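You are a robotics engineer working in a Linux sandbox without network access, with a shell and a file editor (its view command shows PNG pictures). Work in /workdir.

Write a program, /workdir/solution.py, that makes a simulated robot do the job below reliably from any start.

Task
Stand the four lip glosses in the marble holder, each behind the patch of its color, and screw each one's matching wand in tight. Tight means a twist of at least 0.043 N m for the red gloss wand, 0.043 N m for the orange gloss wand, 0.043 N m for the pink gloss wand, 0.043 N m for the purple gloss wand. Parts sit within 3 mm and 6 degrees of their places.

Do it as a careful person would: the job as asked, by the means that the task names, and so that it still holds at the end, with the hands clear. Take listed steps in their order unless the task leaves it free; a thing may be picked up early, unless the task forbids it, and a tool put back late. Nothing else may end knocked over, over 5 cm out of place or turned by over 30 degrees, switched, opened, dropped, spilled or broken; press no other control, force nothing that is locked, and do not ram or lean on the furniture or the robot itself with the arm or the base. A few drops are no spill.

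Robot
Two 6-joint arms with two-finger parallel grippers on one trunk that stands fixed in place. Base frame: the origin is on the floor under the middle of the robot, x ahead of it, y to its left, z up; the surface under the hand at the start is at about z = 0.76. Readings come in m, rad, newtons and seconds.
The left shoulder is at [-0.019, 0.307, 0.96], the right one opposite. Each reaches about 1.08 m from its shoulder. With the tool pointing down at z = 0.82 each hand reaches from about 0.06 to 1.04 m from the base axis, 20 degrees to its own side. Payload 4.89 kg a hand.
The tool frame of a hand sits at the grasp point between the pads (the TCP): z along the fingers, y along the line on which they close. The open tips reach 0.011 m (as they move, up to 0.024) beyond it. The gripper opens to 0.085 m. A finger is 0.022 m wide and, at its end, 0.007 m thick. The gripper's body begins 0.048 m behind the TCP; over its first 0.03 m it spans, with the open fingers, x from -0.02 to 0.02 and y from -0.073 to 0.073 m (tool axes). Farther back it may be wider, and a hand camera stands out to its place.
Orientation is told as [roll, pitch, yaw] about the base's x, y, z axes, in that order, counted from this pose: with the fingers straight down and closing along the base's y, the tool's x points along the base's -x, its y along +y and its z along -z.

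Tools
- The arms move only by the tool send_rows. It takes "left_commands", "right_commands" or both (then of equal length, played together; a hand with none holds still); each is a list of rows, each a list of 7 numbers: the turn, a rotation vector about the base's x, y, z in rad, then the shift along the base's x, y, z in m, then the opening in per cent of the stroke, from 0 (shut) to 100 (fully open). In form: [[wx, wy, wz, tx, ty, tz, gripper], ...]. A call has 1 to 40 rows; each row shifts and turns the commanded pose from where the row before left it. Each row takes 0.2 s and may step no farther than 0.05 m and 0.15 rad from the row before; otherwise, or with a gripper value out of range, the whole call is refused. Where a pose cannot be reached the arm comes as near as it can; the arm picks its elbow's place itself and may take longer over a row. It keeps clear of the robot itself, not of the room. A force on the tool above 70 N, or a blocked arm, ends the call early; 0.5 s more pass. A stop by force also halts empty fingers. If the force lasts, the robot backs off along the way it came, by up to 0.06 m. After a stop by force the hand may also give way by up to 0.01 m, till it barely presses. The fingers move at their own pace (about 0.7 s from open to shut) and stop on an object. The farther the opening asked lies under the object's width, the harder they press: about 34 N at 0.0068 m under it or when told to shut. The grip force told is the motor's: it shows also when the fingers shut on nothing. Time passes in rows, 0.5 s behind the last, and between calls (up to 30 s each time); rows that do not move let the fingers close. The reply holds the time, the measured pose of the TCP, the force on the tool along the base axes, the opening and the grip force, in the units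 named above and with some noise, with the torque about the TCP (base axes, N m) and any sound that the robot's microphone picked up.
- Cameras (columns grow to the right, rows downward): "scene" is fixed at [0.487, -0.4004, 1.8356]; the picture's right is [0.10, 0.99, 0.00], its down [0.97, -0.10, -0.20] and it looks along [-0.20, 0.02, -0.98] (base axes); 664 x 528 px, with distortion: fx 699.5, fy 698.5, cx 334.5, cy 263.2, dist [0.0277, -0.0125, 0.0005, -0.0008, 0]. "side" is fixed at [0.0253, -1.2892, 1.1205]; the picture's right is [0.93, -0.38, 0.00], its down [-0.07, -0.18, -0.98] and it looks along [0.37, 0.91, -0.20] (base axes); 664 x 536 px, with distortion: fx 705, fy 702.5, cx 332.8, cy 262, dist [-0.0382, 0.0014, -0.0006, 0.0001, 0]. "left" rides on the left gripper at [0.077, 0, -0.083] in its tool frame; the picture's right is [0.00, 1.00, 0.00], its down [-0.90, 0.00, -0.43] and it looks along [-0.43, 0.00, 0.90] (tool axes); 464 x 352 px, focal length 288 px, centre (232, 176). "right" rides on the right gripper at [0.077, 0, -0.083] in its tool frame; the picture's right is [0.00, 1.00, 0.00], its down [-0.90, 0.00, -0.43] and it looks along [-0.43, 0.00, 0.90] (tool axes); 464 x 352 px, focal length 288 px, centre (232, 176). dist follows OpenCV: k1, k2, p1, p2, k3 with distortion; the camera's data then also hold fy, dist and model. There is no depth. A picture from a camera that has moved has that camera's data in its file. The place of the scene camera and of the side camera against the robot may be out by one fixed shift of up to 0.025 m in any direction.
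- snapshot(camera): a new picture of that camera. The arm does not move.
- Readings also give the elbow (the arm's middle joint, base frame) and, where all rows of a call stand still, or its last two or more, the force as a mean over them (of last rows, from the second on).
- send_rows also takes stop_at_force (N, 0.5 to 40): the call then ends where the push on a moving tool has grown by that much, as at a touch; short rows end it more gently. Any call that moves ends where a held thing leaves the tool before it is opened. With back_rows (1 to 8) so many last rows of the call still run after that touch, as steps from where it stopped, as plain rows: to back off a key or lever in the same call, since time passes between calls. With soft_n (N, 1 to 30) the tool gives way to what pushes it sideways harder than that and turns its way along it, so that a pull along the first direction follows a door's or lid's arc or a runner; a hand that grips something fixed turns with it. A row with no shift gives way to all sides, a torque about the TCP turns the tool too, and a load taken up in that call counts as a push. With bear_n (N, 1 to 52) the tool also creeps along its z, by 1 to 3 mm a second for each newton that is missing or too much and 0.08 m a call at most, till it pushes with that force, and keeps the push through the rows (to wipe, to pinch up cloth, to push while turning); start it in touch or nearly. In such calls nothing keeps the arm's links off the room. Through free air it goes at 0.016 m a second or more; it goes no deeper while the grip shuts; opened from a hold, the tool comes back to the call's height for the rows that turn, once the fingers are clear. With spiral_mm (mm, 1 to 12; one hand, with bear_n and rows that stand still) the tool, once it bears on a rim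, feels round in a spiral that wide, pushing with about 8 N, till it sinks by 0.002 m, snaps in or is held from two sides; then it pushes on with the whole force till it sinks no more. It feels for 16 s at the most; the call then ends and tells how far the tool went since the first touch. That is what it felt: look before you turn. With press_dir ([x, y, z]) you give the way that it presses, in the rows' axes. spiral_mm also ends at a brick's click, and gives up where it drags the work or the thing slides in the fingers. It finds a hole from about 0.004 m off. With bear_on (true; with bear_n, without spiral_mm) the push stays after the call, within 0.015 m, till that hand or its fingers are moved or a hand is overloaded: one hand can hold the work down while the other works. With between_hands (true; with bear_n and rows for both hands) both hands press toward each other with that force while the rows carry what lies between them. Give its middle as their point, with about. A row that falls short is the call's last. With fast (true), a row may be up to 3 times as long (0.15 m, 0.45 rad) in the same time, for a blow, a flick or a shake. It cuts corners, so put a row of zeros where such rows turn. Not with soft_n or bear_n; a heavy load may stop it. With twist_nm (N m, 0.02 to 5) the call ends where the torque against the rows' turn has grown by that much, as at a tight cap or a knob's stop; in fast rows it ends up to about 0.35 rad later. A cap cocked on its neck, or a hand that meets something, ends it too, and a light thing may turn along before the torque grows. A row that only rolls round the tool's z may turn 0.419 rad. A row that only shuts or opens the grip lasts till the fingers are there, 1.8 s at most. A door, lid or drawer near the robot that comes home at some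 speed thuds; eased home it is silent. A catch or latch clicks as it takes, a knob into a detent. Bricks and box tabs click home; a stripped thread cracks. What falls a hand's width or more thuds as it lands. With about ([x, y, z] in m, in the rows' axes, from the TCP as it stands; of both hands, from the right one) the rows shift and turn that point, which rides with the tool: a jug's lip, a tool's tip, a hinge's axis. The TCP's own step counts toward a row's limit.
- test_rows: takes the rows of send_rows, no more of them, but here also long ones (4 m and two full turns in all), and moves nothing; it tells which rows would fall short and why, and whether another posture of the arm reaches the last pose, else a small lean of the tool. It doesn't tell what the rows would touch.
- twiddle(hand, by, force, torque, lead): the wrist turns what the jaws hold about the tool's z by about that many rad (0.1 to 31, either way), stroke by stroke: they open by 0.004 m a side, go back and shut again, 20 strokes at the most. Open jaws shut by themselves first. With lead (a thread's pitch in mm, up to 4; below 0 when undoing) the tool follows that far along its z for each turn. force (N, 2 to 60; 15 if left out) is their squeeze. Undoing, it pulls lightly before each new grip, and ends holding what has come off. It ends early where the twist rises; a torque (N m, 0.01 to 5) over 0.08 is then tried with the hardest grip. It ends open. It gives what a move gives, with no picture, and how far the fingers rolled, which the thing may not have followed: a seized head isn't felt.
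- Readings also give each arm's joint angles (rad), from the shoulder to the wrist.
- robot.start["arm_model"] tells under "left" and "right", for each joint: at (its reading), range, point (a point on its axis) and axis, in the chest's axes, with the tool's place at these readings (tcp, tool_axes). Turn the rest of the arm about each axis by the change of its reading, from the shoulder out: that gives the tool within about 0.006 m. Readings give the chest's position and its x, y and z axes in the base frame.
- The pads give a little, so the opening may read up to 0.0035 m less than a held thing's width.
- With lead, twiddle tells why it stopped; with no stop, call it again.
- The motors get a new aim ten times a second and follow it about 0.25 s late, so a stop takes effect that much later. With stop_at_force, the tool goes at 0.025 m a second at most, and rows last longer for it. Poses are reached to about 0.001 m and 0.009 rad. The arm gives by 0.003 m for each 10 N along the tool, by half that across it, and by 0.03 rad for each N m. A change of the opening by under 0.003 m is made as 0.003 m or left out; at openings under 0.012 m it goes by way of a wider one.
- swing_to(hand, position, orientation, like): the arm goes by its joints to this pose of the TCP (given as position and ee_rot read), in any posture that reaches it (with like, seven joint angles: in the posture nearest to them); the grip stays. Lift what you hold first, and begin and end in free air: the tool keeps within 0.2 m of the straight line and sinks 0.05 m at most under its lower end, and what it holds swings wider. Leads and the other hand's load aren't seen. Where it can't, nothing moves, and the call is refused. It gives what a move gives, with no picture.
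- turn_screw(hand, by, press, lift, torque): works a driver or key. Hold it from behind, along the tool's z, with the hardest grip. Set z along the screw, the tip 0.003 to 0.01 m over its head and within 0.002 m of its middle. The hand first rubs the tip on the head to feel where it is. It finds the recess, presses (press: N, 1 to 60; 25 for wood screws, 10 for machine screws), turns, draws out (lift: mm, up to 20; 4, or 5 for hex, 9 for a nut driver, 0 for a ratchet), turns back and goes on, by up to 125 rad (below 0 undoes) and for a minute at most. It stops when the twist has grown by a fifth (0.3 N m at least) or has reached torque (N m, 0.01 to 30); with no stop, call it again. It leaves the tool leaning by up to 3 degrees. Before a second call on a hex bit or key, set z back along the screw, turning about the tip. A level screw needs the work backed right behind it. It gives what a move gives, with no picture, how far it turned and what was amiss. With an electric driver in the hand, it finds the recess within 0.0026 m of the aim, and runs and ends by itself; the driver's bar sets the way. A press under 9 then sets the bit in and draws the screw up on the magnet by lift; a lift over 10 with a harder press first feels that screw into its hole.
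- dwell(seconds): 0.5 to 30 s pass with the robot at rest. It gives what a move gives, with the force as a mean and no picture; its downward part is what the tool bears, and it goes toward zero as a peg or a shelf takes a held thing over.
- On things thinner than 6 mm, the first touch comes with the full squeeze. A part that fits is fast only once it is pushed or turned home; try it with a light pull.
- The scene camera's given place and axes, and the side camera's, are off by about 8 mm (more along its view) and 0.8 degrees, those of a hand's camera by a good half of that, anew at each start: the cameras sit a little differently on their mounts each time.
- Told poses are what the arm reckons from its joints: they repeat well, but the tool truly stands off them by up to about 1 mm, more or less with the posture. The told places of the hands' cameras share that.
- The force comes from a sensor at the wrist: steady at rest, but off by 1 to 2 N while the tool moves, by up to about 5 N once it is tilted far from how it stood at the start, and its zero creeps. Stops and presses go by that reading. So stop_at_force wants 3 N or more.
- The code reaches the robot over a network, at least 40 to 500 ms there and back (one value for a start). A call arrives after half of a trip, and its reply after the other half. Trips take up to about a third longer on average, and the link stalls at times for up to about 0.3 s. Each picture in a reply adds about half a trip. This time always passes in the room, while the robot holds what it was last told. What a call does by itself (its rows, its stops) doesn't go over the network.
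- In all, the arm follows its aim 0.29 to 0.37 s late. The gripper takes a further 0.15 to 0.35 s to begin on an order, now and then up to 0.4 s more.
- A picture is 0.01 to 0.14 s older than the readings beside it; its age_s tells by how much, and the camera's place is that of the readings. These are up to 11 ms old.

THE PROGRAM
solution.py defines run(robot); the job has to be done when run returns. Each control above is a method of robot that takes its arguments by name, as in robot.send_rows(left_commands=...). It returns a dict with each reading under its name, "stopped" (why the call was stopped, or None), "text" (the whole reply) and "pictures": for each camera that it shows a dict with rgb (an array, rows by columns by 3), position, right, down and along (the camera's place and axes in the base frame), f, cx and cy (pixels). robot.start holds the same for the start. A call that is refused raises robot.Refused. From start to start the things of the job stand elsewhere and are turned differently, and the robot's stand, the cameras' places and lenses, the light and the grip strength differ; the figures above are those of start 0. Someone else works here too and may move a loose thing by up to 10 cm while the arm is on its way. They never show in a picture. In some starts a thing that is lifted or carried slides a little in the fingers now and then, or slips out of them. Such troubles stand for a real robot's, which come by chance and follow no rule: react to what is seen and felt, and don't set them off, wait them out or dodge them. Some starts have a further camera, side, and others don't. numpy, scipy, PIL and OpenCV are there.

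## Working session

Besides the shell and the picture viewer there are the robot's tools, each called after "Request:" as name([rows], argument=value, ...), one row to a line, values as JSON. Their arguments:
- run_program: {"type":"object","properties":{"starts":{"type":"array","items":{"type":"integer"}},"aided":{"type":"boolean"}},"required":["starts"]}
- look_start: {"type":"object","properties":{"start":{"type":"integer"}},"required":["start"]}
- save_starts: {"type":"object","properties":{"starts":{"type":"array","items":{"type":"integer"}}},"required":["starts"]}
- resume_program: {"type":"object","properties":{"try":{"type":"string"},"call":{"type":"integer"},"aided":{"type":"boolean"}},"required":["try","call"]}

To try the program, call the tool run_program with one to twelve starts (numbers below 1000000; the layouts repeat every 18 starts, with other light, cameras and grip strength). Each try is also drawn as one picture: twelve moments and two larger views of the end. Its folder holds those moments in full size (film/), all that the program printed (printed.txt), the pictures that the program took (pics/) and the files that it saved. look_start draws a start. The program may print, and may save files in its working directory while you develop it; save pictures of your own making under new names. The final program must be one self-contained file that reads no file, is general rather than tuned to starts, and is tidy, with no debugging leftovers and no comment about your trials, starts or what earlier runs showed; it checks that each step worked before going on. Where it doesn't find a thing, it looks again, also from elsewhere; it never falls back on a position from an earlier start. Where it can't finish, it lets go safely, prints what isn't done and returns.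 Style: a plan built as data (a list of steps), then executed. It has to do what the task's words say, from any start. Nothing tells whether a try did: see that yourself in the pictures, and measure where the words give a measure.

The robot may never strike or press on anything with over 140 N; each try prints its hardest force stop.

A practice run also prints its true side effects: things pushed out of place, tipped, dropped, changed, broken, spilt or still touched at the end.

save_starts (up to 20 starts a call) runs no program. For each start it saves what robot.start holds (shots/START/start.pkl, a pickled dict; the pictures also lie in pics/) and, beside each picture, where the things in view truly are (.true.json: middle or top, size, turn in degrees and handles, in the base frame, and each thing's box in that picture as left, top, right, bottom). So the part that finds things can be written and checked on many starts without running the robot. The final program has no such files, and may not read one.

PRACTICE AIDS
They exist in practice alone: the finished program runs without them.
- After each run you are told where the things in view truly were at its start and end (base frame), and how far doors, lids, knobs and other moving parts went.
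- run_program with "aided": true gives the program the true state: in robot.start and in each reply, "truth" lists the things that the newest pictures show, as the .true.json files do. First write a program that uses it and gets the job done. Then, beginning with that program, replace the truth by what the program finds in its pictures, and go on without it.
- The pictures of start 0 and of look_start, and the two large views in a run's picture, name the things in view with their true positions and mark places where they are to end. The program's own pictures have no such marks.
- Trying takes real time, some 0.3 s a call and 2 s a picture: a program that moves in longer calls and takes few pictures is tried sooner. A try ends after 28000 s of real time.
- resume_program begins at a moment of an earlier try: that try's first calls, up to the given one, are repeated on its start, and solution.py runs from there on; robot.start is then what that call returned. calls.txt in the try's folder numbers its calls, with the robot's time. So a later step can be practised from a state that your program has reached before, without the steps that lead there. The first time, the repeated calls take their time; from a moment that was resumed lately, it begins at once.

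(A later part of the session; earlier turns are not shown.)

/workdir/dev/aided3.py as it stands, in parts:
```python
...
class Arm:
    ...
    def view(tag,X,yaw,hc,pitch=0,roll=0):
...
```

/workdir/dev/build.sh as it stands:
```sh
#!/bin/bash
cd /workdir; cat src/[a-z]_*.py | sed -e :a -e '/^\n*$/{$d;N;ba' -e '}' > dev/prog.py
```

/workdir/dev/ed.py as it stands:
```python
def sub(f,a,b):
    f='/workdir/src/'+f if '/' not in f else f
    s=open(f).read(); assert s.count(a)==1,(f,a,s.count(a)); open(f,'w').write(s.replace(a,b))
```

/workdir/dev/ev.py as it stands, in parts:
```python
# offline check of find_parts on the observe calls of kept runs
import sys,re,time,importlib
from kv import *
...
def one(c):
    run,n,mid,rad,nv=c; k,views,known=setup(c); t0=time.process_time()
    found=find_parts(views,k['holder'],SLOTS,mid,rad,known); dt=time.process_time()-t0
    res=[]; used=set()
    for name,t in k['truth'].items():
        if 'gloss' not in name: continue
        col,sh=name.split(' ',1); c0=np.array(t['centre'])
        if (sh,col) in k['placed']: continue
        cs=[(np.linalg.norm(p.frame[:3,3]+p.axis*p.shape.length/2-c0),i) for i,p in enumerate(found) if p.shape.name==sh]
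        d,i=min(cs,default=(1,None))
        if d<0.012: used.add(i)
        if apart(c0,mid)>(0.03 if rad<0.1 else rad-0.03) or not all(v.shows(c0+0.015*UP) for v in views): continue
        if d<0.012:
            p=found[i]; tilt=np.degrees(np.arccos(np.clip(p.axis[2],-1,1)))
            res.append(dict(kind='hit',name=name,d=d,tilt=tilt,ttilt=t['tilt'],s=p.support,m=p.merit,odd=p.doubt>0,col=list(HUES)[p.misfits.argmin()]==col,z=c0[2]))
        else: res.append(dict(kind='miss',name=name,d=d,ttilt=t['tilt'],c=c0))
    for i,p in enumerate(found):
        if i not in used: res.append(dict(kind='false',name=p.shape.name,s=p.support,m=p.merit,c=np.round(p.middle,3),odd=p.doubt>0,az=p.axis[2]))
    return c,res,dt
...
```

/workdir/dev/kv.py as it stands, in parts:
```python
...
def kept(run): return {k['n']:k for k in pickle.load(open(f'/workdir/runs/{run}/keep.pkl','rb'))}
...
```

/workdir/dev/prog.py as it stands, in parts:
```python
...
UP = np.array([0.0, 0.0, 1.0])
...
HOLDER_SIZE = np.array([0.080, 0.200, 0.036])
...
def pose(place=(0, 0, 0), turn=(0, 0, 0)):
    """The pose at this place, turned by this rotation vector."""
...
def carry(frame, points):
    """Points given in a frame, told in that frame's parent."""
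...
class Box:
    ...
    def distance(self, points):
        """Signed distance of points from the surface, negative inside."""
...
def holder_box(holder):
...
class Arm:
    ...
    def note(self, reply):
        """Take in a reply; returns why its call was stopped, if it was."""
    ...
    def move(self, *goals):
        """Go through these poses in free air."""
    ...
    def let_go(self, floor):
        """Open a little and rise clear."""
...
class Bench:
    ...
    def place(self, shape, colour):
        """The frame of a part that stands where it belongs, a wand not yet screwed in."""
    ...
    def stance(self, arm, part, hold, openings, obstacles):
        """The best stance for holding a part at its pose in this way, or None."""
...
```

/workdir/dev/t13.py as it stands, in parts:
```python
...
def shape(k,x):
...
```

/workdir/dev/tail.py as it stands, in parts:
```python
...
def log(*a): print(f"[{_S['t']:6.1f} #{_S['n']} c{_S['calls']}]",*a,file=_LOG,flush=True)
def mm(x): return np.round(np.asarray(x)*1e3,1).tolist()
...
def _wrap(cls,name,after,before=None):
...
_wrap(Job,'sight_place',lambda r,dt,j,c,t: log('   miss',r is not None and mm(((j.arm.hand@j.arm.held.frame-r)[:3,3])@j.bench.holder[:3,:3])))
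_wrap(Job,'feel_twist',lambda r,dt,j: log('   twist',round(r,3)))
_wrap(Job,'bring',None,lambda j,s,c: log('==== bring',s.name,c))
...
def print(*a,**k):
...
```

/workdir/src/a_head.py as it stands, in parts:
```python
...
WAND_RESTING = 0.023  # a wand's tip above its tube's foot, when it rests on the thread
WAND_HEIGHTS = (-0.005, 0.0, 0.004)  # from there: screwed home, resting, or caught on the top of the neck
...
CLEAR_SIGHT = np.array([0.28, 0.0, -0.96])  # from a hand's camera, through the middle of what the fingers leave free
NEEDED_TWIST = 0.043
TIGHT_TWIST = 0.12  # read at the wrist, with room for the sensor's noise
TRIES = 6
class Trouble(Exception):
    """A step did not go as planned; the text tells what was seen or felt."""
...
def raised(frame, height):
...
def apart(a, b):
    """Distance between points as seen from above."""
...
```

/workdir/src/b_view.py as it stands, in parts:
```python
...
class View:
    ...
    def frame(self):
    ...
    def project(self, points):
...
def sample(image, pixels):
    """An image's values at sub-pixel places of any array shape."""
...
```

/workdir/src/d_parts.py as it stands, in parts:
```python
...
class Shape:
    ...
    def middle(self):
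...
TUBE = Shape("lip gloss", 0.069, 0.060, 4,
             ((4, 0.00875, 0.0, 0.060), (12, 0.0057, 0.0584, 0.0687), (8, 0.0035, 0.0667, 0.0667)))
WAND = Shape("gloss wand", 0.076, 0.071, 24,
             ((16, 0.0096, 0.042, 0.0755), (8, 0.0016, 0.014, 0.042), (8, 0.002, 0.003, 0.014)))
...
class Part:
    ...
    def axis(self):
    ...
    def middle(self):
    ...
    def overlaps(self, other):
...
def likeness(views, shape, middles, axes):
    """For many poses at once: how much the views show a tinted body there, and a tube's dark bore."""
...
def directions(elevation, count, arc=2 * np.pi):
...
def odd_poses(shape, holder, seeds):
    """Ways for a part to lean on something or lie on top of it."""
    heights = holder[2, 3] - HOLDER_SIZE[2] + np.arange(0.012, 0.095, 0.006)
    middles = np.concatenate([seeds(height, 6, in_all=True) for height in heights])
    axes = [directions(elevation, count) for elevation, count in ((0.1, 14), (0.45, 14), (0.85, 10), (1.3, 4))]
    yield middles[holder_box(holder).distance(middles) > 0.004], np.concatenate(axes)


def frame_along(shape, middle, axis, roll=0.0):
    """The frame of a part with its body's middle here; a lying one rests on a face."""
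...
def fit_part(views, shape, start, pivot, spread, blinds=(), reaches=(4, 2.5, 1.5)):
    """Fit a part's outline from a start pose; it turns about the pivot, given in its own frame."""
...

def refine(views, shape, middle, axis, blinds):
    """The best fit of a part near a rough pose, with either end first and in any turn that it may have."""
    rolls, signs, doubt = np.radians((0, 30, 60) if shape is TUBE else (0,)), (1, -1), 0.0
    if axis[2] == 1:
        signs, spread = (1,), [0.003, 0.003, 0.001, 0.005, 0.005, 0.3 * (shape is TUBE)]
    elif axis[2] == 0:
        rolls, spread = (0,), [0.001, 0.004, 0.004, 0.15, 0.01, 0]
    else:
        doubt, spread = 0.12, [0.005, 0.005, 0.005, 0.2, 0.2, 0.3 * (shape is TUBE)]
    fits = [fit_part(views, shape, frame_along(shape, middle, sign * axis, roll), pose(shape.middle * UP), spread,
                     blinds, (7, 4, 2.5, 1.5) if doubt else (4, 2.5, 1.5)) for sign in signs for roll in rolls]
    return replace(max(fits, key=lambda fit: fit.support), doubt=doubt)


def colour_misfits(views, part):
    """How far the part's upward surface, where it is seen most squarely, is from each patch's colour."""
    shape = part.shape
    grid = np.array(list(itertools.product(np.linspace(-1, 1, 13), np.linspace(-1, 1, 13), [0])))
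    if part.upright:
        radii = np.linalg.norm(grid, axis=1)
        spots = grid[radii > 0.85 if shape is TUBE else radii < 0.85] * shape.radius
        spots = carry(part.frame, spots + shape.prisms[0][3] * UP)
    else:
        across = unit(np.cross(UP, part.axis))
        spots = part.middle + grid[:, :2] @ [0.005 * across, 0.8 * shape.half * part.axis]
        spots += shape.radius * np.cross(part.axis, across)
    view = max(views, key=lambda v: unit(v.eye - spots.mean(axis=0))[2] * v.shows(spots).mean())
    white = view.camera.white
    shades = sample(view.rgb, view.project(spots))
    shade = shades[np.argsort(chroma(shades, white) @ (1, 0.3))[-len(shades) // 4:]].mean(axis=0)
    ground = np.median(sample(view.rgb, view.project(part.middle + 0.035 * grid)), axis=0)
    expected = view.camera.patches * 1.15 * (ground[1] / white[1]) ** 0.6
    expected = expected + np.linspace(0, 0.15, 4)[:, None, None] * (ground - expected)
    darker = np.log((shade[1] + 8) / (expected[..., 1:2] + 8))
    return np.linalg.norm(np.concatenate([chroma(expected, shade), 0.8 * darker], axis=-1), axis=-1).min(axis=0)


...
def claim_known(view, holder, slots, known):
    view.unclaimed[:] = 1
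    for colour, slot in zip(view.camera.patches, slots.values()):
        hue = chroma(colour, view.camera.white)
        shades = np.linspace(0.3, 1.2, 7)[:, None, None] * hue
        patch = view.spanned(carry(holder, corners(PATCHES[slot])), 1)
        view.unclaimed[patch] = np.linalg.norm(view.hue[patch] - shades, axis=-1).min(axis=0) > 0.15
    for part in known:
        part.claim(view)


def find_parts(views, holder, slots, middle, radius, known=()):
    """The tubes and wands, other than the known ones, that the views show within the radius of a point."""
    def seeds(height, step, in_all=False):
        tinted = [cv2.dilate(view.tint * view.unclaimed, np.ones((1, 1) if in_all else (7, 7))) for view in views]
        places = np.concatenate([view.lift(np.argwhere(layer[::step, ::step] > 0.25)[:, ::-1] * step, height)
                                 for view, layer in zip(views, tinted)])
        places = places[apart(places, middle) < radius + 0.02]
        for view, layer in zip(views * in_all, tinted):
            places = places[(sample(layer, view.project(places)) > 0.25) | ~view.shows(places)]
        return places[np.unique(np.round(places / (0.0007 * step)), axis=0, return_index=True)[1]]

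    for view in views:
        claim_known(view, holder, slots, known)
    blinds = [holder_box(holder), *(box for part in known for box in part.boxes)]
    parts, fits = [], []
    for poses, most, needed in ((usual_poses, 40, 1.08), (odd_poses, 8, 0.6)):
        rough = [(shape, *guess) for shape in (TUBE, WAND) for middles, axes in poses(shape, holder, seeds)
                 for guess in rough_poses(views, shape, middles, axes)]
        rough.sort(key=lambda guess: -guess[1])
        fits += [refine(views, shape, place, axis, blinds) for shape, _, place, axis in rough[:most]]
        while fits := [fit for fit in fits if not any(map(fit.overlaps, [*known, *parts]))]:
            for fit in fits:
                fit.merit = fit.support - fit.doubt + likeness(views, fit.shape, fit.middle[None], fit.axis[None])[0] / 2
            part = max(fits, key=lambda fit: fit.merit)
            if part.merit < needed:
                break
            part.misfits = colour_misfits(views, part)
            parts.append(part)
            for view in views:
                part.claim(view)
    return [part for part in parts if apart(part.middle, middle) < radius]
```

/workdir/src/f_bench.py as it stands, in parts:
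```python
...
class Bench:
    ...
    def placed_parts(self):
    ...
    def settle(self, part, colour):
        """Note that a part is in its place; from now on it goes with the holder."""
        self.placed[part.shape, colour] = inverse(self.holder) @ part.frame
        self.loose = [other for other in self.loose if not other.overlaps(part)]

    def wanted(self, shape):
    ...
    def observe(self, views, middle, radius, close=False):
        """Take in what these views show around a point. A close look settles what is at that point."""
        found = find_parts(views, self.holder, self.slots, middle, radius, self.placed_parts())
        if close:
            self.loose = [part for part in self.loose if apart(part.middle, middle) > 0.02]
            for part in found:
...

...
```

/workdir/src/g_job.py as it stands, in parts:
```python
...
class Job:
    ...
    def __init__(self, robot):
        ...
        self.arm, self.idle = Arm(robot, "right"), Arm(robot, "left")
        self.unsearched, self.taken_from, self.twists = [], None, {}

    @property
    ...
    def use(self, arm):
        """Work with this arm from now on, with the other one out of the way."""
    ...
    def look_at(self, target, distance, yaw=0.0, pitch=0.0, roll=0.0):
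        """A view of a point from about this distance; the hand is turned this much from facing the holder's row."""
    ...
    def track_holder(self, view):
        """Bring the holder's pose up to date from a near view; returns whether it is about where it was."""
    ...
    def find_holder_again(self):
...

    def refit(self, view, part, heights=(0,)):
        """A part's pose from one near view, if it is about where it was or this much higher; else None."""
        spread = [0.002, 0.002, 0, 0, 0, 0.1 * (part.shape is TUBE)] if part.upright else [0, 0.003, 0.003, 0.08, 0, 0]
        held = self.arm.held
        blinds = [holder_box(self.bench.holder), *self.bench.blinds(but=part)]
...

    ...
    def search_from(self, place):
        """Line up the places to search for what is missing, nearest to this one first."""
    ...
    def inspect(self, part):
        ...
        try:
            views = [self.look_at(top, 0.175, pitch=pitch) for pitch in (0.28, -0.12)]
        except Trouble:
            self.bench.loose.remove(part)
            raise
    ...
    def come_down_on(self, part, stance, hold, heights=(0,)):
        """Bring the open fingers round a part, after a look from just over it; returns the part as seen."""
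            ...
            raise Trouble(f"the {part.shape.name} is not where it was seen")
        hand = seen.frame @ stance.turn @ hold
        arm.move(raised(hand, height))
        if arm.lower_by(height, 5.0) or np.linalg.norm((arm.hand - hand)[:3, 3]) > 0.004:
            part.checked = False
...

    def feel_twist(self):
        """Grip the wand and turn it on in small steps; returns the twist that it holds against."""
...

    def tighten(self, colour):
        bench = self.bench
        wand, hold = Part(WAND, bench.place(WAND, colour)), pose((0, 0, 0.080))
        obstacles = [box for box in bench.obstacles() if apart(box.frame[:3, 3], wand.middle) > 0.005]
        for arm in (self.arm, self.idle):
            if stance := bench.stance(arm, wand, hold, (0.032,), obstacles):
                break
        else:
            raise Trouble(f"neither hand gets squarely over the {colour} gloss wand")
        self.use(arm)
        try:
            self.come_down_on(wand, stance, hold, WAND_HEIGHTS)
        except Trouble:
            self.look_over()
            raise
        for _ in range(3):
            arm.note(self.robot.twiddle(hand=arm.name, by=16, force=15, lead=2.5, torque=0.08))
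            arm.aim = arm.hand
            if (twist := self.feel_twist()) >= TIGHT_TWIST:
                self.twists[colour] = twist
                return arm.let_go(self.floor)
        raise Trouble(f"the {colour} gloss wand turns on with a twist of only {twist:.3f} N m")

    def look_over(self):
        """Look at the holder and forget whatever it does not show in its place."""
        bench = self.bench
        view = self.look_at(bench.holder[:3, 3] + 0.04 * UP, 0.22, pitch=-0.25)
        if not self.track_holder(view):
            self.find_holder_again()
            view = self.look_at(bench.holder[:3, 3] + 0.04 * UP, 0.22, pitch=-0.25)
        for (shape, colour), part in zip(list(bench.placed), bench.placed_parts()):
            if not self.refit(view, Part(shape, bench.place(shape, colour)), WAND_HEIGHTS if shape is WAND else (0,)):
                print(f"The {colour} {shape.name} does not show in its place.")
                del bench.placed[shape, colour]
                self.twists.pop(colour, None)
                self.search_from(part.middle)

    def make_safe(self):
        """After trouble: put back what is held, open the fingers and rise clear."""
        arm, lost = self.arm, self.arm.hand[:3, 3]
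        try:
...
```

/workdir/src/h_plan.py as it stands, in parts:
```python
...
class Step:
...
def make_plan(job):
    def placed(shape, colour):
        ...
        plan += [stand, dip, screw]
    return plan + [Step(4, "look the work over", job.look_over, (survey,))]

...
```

View /tmp/a.png

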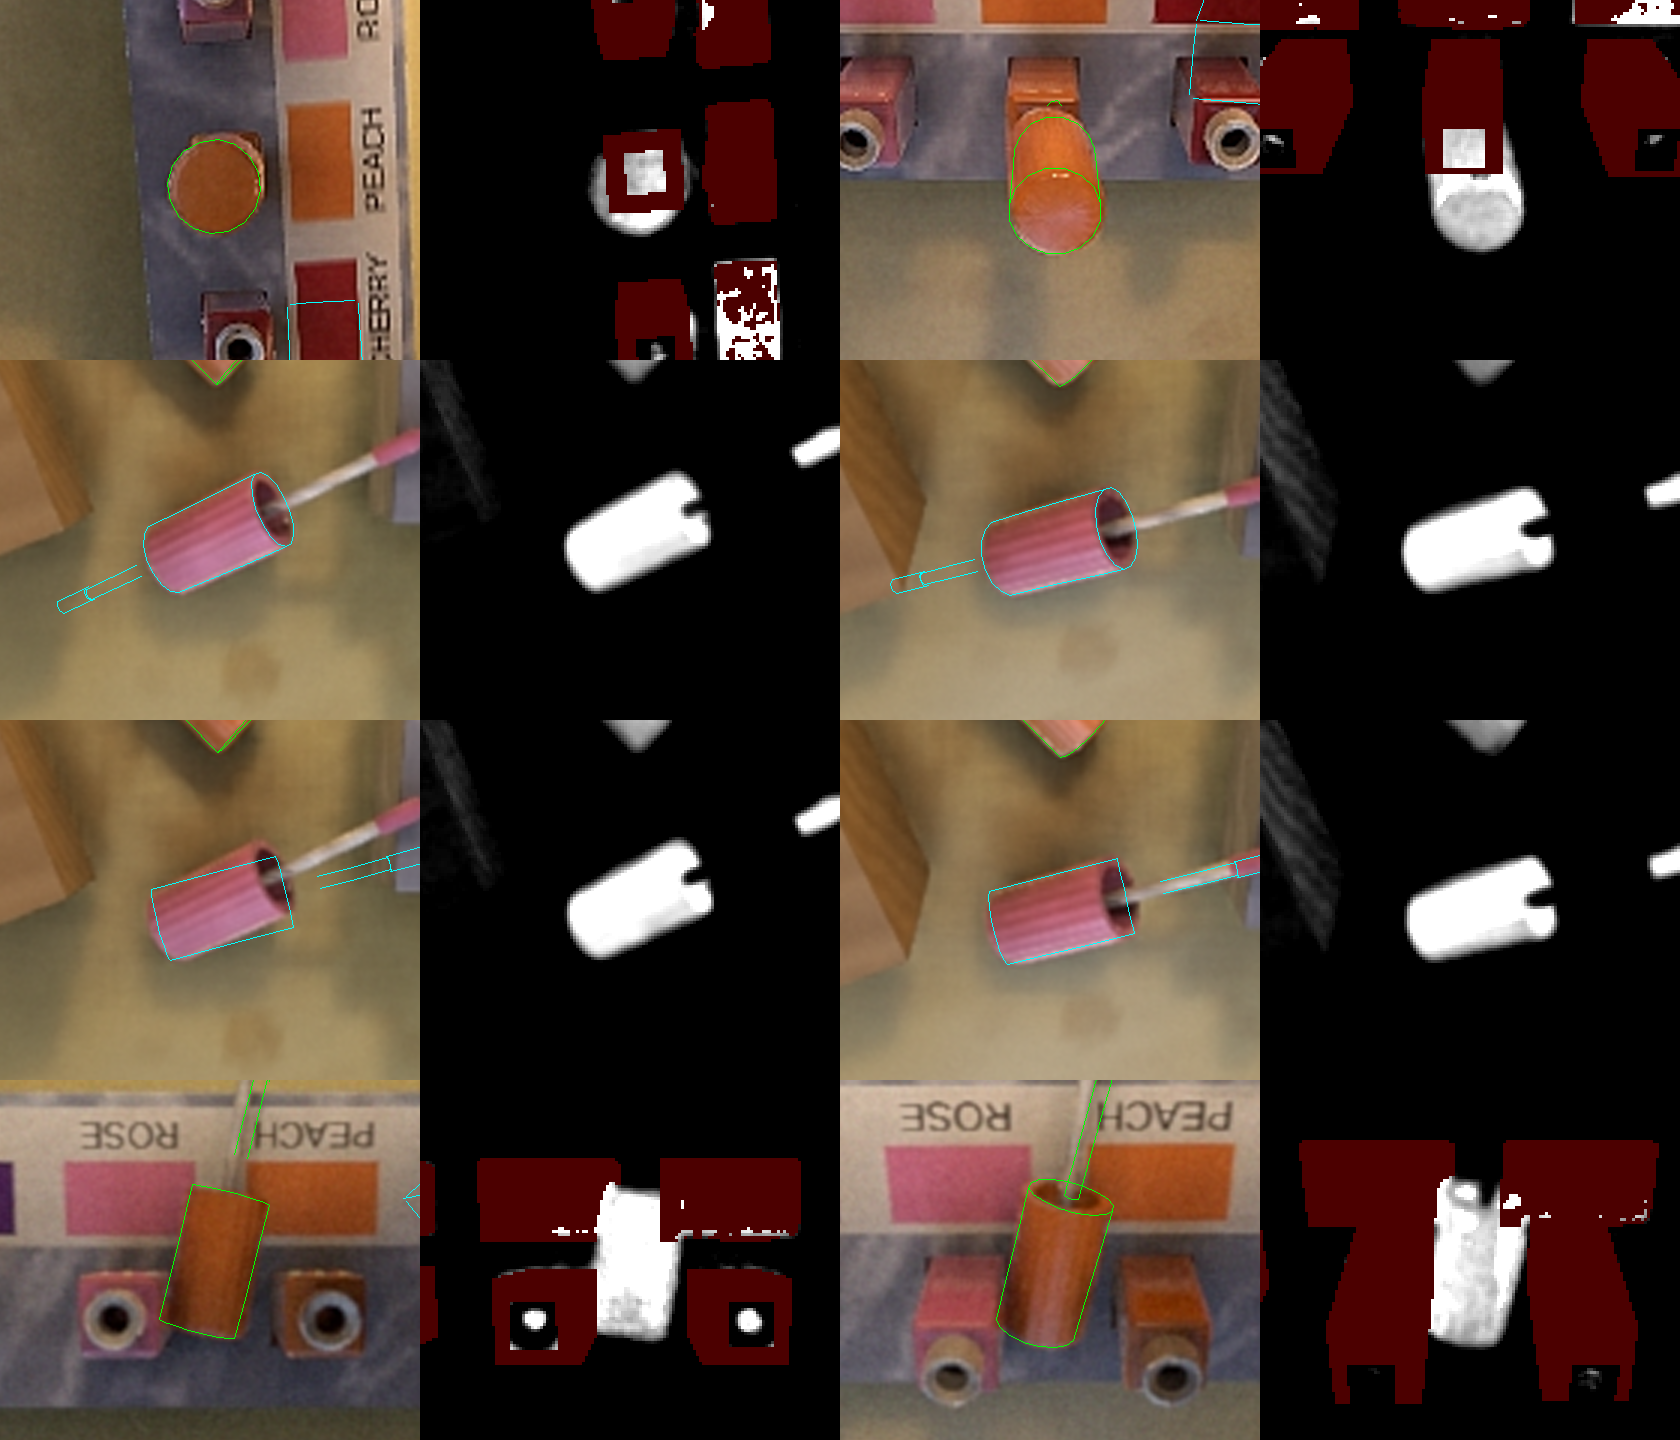

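```bash
cd /workdir/dev; python3 - <<'EOF'
from ed import sub
d='d_parts.py'
s=open('/workdir/src/'+d).read()
i,j=s.index('def refine'),s.index('def colour_misfits')
s=s[:i]+'''def refine(views, shape, middle, axis, blinds):
    """Fits of a part near a rough pose, with either end first and in any turn that it may have."""
    rolls, signs, doubt = np.radians((0, 30, 60) if shape is TUBE else (0,)), (1, -1), 0.0
    if axis[2] == 1:
        signs, spread = (1,), [0.003, 0.003, 0.001, 0.005, 0.005, 0.3 * (shape is TUBE)]
    elif axis[2] == 0:
        rolls, spread = (0,), [0.001, 0.004, 0.004, 0.15, 0.01, 0]
    else:
        rolls, doubt, spread = rolls[:2] * 1.5, 0.12, [0.005, 0.005, 0.005, 0.2, 0.2, 0.3 * (shape is TUBE)]
    for sign, roll in itertools.product(signs, rolls):
        fit = fit_part(views, shape, frame_along(shape, middle, sign * axis, roll), pose(shape.middle * UP), spread,
                       blinds, (7, 4, 2.5, 1.5) if doubt else (4, 2.5, 1.5))
        fit.doubt = doubt
        if shape is WAND and not fit.upright:
            # The tip carries the cap's colour, which tells which way the wand points.
            tip = carry(fit.frame, [(x, y, 0.008) for x, y in itertools.product((-0.002, 0, 0.002), repeat=2)])
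            fit.doubt += 0.08 * np.mean([1 - sample(view.tint, view.project(tip)).max() for view in views]) - 0.04
        yield fit


def possible(part, holder):
    """Whether a part at this pose stays out of the table, and out of the holder unless it is in a pocket."""
    rim = part.shape.radius * np.sqrt(max(1 - part.axis[2] ** 2, 0))
    lowest = part.middle[2] - part.shape.half * abs(part.axis[2]) - rim
    spine = carry(part.frame, np.linspace(0, part.shape.length, 8)[:, None] * UP)
    return (min(lowest, spine[:, 2].min()) > holder[2, 3] - HOLDER_SIZE[2] - 0.004
            and (part.upright or holder_box(holder).distance(spine).min() > -0.008))


'''+s[j:]
open('/workdir/src/'+d,'w').write(s)
sub(d,'''    axes = [directions(elevation, count) for elevation, count in ((0.1, 14), (0.45, 14), (0.85, 10), (1.3, 4))]
    yield middles[holder_box(holder).distance(middles) > 0.004], np.concatenate(axes)
''','''    for elevation, count in ((0.1, 16), (0.45, 16), (0.85, 10), (1.3, 4)):
        yield middles[holder_box(holder).distance(middles) > 0.004], directions(elevation, count)
''')
sub(d,'''        view.unclaimed[patch] = np.linalg.norm(view.hue[patch] - shades, axis=-1).min(axis=0) > 0.15
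''','''        misfit = np.linalg.norm(view.hue[patch] - shades, axis=-1).min(axis=0)
        view.unclaimed[patch] = misfit > 0.12 + 0.17 * np.linalg.norm(hue)
    view.unclaimed = cv2.morphologyEx(view.unclaimed, cv2.MORPH_OPEN, np.ones((3, 3)))
''')
sub(d,'''def find_parts(views, holder, slots, middle, radius, known=()):
    """The tubes and wands, other than the known ones, that the views show within the radius of a point."""''','''def find_parts(views, shapes, holder, slots, middle, radius, known):
    """The parts of these shapes, other than the known ones, that the views show within the radius of a point."""''')
sub(d,'''((usual_poses, 40, 1.08), (odd_poses, 8, 0.6)):
        rough = [(shape, *guess) for shape in (TUBE, WAND) for''','''((usual_poses, 40, 1.08), (odd_poses, 12, 0.6)):
        rough = [(shape, *guess) for shape in shapes for''')
sub(d,'''        fits += [refine(views, shape, place, axis, blinds) for shape, _, place, axis in rough[:most]]
''','''        fits += [fit for shape, _, place, axis in rough[:most] for fit in refine(views, shape, place, axis, blinds)
                 if possible(fit, holder)]
''')
sub('f_bench.py','''        found = find_parts(views, self.holder, self.slots, middle, radius, self.placed_parts())
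''','''        shapes = [shape for shape in (TUBE, WAND) if self.wanted(shape)]
        found = find_parts(views, shapes, self.holder, self.slots, middle, radius, self.placed_parts())
''')
sub('f_bench.py','''        self.loose = [other for other in self.loose if not other.overlaps(part)]
''','''        self.loose = [other for other in self.loose if not other.overlaps(part) and self.wanted(other.shape)]
''')
for f in ('ev.py','sh.py'):
    s=open(f).read().replace("find_parts(views,k['holder']","find_parts(views,[TUBE,WAND][sum(s=='lip gloss' for s,_ in k['placed'])==4:],k['holder']"); open(f,'w').write(s)
sub('/workdir/dev/ev.py',"t0=time.process_time()","cv2.setNumThreads(1); t0=time.process_time()")
sub('/workdir/dev/ev.py',"import sys,re","import os; os.environ['OMP_NUM_THREADS']=os.environ['OPENBLAS_NUM_THREADS']='1'\nimport sys,re")
EOF
bash build.sh; time python3 ev.py 011_start4 013_start3:75 013_start9 015_start2 015_start1:300
```

```text
FAR 90 calls, cpu mean 1.9 max 5.1 hits 140 merit pct [0.68 0.91 1.09 1.15] miss 11 false 23 badcol 0
   0151 11 false lip gloss s=0.806 m=0.828 c=[ 0.303 -0.655  0.85 ] odd=True az=0.438
   0151 50 false lip gloss s=0.988 m=0.868 c=[ 0.292 -0.397  0.797] odd=True az=-0.949
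   0151 88 miss purple gloss wand d=0.032 ttilt=0 c=[ 0.439 -0.673  0.808]
   0151 88 false gloss wand s=0.654 m=0.806 c=[ 0.432 -0.674  0.83 ] odd=True az=0.222
   0151 96 miss pink gloss wand d=0.018 ttilt=0 c=[ 0.518 -0.644  0.808]
   0151 96 miss purple gloss wand d=0.023 ttilt=0 c=[ 0.439 -0.673  0.808]
   0151 96 false gloss wand s=0.567 m=0.918 c=[ 0.516 -0.645  0.829] odd=True az=0.568
   0151 121 miss pink gloss wand d=0.041 ttilt=0 c=[ 0.518 -0.644  0.808]
CLOSE 103 calls, cpu mean 1.1 max 2.4 hits 102 merit pct [0.94 1.05 1.15 1.19] miss 0 false 1 badcol 0
   0133 55 hit orange gloss wand d=0.002 tilt=89.78 ttilt=90 s=0.589 m=1.0 odd=True col=True z=0.806
   0133 66 hit purple gloss wand d=0.001 tilt=5.971 ttilt=6 s=0.858 m=1.135 odd=True col=True z=0.834
   0133 70 hit purple gloss wand d=0.004 tilt=0.075 ttilt=6 s=0.687 m=1.129 odd=False col=True z=0.834
   0152 61 hit orange gloss wand d=0.003 tilt=0.07 ttilt=6 s=0.607 m=1.013 odd=False col=True z=0.834
   0152 65 hit orange gloss wand d=0.003 tilt=0.105 ttilt=6 s=0.541 m=0.941 odd=False col=True z=0.834
   0151 140 hit pink gloss wand d=0.003 tilt=114.052 ttilt=116 s=0.777 m=1.143 odd=True col=True z=0.785
   0151 148 hit pink gloss wand d=0.003 tilt=114.656 ttilt=116 s=0.753 m=1.117 odd=True col=True z=0.785
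real	2m26.591s
user	4m44.276s
sys	0m3.865s
```

```bash
cd /workdir/dev; ls ../runs/013_start3; python3 - <<'EOF'
from kv import *
K=kept('013_start3'); k=K[max(K)]; print(k['truth']['purple gloss wand'])
EOF
grep -h "miss\|held\|stopped in\|twiddle\|refit\|====" ../runs/015_start2/log.txt | cut -c1-150 | sed 's/^\[ *[0-9.]* /[/' | sed -n '1,200p' | awk '/orange$/{c++} c>=2' | head -42
```

```text
calls.txt
film
film.png
keep.pkl
log.txt
pics
printed.txt
solution.py
{'name': 'purple gloss wand', 'centre': [0.822, -0.18, 0.826], 'size': [0.02, 0.02, 0.076], 'yaw': 168.0, 'tilt': 0, 'foot_top_z': [0.788, 0.864]}
[#36 c99] ==== bring lip gloss orange
[#37 c101]    refit lip gloss 0.75 [0.5, 0.5, -0.0]
[#38 c106]    held 0.87 foot [-27.4, -0.2, -55.7] d [-0.8, -0.2, 0.6] tilt [0.648 0.   ] 0.2s
[#38 c106]    miss [-0.7, 0.9, 92.1]
[#39 c109]    held 0.86 foot [-27.9, -0.2, -55.3] d [-1.3, -0.2, 1.1] tilt [0.648 0.   ] 0.2s
[#39 c109]    miss [-0.8, 0.7, 32.6]
[#40 c111]    held 0.86 foot [-27.9, -0.2, -55.3] d [-1.2, -0.2, 1.1] tilt [0.648 0.   ] 0.2s
[#40 c111]    miss [-0.3, -0.3, 32.4]
[#40 c113]     send_rows right [0.7468, 0.0863, 0.857] [0.9, -0.7, -0.5] 0.018 stopped in row 3 (right hand): touch
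[#41 c115]    held 0.82 foot [-27.8, -0.2, -55.3] d [-1.2, -0.2, 1.0] tilt [0.648 0.   ] 0.2s
[#41 c115]    miss [0.2, 0.8, 33.1]
[#42 c117]    held 0.84 foot [-27.8, -0.2, -55.3] d [-1.2, -0.2, 1.0] tilt [ 0.648 -0.   ] 0.2s
[#42 c117]    miss [-0.3, -0.2, 33.0]
[#42 c119]     send_rows right [0.7463, 0.0856, 0.8311] [1.2, -1.0, 0.6] 0.018 stopped in row 9 (right hand): touch
[#43 c122]    refit lip gloss 0.79 [0.4, 0.3, 0.0]
[#43 c122] ==== bring gloss wand red
[#52 c140]    refit gloss wand 0.7 [0.1, 0.2, -0.0]
[#52 c146] ==== bring gloss wand orange
[#57 c156]    refit gloss wand 0.61 [0.0, 0.6, -0.0]
[#57 c162] ==== bring gloss wand pink
[#66 c180]    refit gloss wand 0.71 [-0.2, 0.3, 0.0]
[#67 c185]    held 0.84 foot [-10.8, 0.1, -70.4] d [-0.3, 0.1, 0.0] tilt [ 0.147 -0.   ] 0.2s
[#67 c185]    refit lip gloss 0.79 [0.4, 1.1, 0.0]
[#67 c185]    miss [-0.8, 0.6, 89.3]
[#67 c189] ==== bring gloss wand purple
[#72 c199]    refit gloss wand 0.67 [0.1, 0.0, 0.0]
[#73 c204]    held 0.85 foot [-11.0, -0.0, -70.0] d [0.2, -0.0, -0.0] tilt [ 0.15 -0.  ] 0.2s
[#73 c204]    refit lip gloss 0.77 [0.3, 1.0, 0.0]
[#73 c204]    miss [-1.0, 0.5, 87.3]
[#73 c207] ==== bring gloss wand red
[#82 c225]    refit gloss wand 0.69 [0.4, 0.1, -0.0]
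[#83 c230]    held 0.69 foot [-33.3, 0.0, -65.4] d [0.0, 0.0, -0.4] tilt [ 0.642 -0.   ] 0.2s
[#83 c230]    refit lip gloss 0.83 [0.7, 0.4, 0.0]
[#83 c230]    miss [0.0, -0.3, 90.1]
[#84 c233]    held 0.71 foot [-33.7, 0.1, -64.7] d [-0.3, 0.1, 0.3] tilt [ 0.642 -0.   ] 0.2s
[#84 c233]    refit lip gloss 0.85 [0.1, 0.3, 0.0]
[#84 c233]    miss [-0.7, -0.3, 53.1]
[#84 c235]     send_rows right [0.7131, 0.118, 0.8637] [0.9, -1.2, 1.6] 0.019 stopped in row 13 (right hand): touch
[#85 c238]    refit gloss wand 0.7 [0.6, 0.9, 0.0]
[#85 c238] ==== tighten red
[#86 c240]    refit gloss wand 0.72 [-0.6, 0.4, 0.0]
[#86 c243]     twiddle right [0.7245, 0.1287, 0.8695] [-0.1, -1.0, 0.1] 0.0292 fingers rolled: 12.811 strokes: 7 stopped: the twist at the wris
```

```bash
cd /workdir/dev; python3 - <<'EOF'
from ed import sub
d='d_parts.py'
sub(d,'''                fit.merit = fit.support - fit.doubt + likeness(views, fit.shape, fit.middle[None], fit.axis[None])[0] / 2
''','''                like = likeness(views, fit.shape, fit.middle[None], fit.axis[None])[0]
                fit.merit = (fit.support - fit.doubt + like / 2) * (like > 0.15)
''')
g='g_job.py'
s=open('/workdir/src/'+g).read()
i,j=s.index('    def tighten'),s.index('    def make_safe')
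s=s[:i]+'''    def tighten(self, colour):
        """Screw a wand in about its tube's axis until it holds the twist. One that jammed is first eased back."""
        bench = self.bench
        wand, hold = Part(WAND, bench.place(WAND, colour)), pose((0, 0, 0.080))
        obstacles = [box for box in bench.obstacles() if apart(box.frame[:3, 3], wand.middle) > 0.007]
        for arm in (self.arm, self.idle):
            if stance := bench.stance(arm, wand, hold, (0.032,), obstacles):
                break
        else:
            raise Trouble(f"neither hand gets squarely over the {colour} gloss wand")
        self.use(arm)
        try:
            self.come_down_on(wand, stance, hold, WAND_HEIGHTS, follow=0.4)
        except Trouble:
            self.look_over()
            raise
        if colour in self.jammed:
            self.jammed.remove(colour)
            self.twiddle(-3)
        for _ in range(3):
            self.twiddle(16, torque=0.08)
            if (twist := self.feel_twist()) >= TIGHT_TWIST:
                self.twists[colour] = twist
                return arm.let_go(self.floor)
        raise Trouble(f"the {colour} gloss wand turns on with a twist of only {twist:.3f} N m")

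    def look_over(self):
        """Look at the holder; forget whatever it does not show in its place, or screwed all the way down."""
        bench = self.bench
        view = self.look_at(bench.holder[:3, 3] + 0.04 * UP, 0.22, pitch=-0.25)
        if not self.track_holder(view):
            self.find_holder_again()
            view = self.look_at(bench.holder[:3, 3] + 0.04 * UP, 0.22, pitch=-0.25)
        for shape, colour in list(bench.placed):
            part = Part(shape, bench.place(shape, colour))
            if not self.refit(view, part, WAND_HEIGHTS if shape is WAND else (0,)):
                print(f"The {colour} {shape.name} does not show in its place.")
                del bench.placed[shape, colour]
                self.twists.pop(colour, None)
                self.search_from(part.middle)
        for colour in list(self.twists):
            if (gap := self.gap_under_cap(view, colour)) > 0.0035:
                print(f"The {colour} gloss wand is stuck {gap * 1000:.0f} mm short of home.")
                del self.twists[colour]
                self.jammed.add(colour)
        self.looked_over = True

    def gap_under_cap(self, view, colour):
        """How far a wand stands above where it would be when screwed home, from an oblique view."""
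        tube = Part(TUBE, self.bench.place(TUBE, colour))
        home = raised((self.refit(view, tube) or tube).frame, WAND_RESTING + WAND_HEIGHTS[0])
        blinds = self.bench.blinds(but=Part(WAND, home))
        fits = [fit_part([view], WAND, raised(home, height), pose(), [0.0002, 0.0002, 0.003, 0, 0, 0], blinds)
                for height in (0, 0.004, 0.008)]
        return (max(fits, key=lambda fit: fit.support).frame - home)[2, 3]

'''+s[j:]
open('/workdir/src/'+g,'w').write(s)
sub(g,'''    def feel_twist(self):''','''    def twiddle(self, angle, **options):
        arm = self.arm
        arm.note(self.robot.twiddle(hand=arm.name, by=angle, force=15, lead=float(np.sign(angle)) * THREAD_PITCH,
                                    **options))
        arm.aim = arm.hand

    def feel_twist(self):''')
sub('a_head.py','NEEDED_TWIST = 0.043\n','THREAD_PITCH = 2.5  # mm\nNEEDED_TWIST = 0.043\n')
sub(g,'''heights=(0,)):
        """Bring the open fingers round a part, after a look from just over it; returns the part as seen."""
        arm = self.arm
''','''heights=(0,), follow=1.0):
        """Bring the open fingers round a part; returns the part as seen from just over it.

        The hand makes up for the given share of what the part is seen to be off by.
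        """
        arm, self.looked_over = self.arm, False
''')
sub(g,'''        hand = seen.frame @ stance.turn @ hold
        arm.move(raised(hand, height))
''','''        if follow:
            hand = seen.frame @ stance.turn @ hold
        arm.move(raised(hand, height))
''')
sub(g,'''heights=(0,), follow=1.0):
        """Bring the open fingers round a part; returns the part as seen from just over it.

        The hand makes up for the given share of what the part is seen to be off by.
        """''','''heights=(0,), follow=True):
        """Bring the open fingers round a part, following it if it is seen a little off; returns it as seen."""''')
sub(g,'follow=0.4)','follow=False)')
sub(g,'''        wand, hold = Part(WAND, bench.place(WAND, colour)), pose((0, 0, 0.080))
''','''        wand, hold = Part(WAND, raised(bench.holder @ bench.placed[TUBE, colour], WAND_RESTING)), pose((0, 0, 0.080))
''')
sub(g,'''        self.unsearched, self.taken_from, self.twists = [], None, {}
''','''        self.unsearched, self.taken_from = [], None
        self.twists, self.jammed, self.looked_over = {}, set(), False
''')
sub(g,'''        try:
            views = [self.look_at(top, 0.175, pitch=pitch) for pitch in (0.28, -0.12)]
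''','''        turns = [(0.28, 0), (-0.12, 0)] + [(0.15, 0.4)] * (part.doubt > 0.05)
        try:
            views = [self.look_at(top, 0.175, 0, pitch, roll) for pitch, roll in turns]
''')
sub('h_plan.py','job.look_over, (survey,))]','job.look_over, (survey,), lambda: job.looked_over)]')
sub('/workdir/dev/tail.py',"_wrap(Job,'feel_twist'","_wrap(Job,'gap_under_cap',lambda r,dt,j,v,c: log('   gap',c,mm(r)))\n_wrap(Job,'feel_twist'")
EOF
bash mk.sh dev/drop.py; cat > dl.sh <<'EOF'
#!/bin/bash
# short drop log
for r in "$@"; do echo "## $r"; grep -h "DROP\|located .[LX]\|located .U~\|TROUBLE\|set aside\|gap \|MOVED\|Traceback\|Error" /workdir/runs/$r/log.txt | grep -v "slipped" | sed 's/^\[ *[0-9.]* /[/; s/@@@@ //; s/!!!! //; s/gloss wand/W/g; s/lip gloss/T/g' | cut -c1-170 | head -${N:-40}; done
EOF
```

```text
(no output)
```

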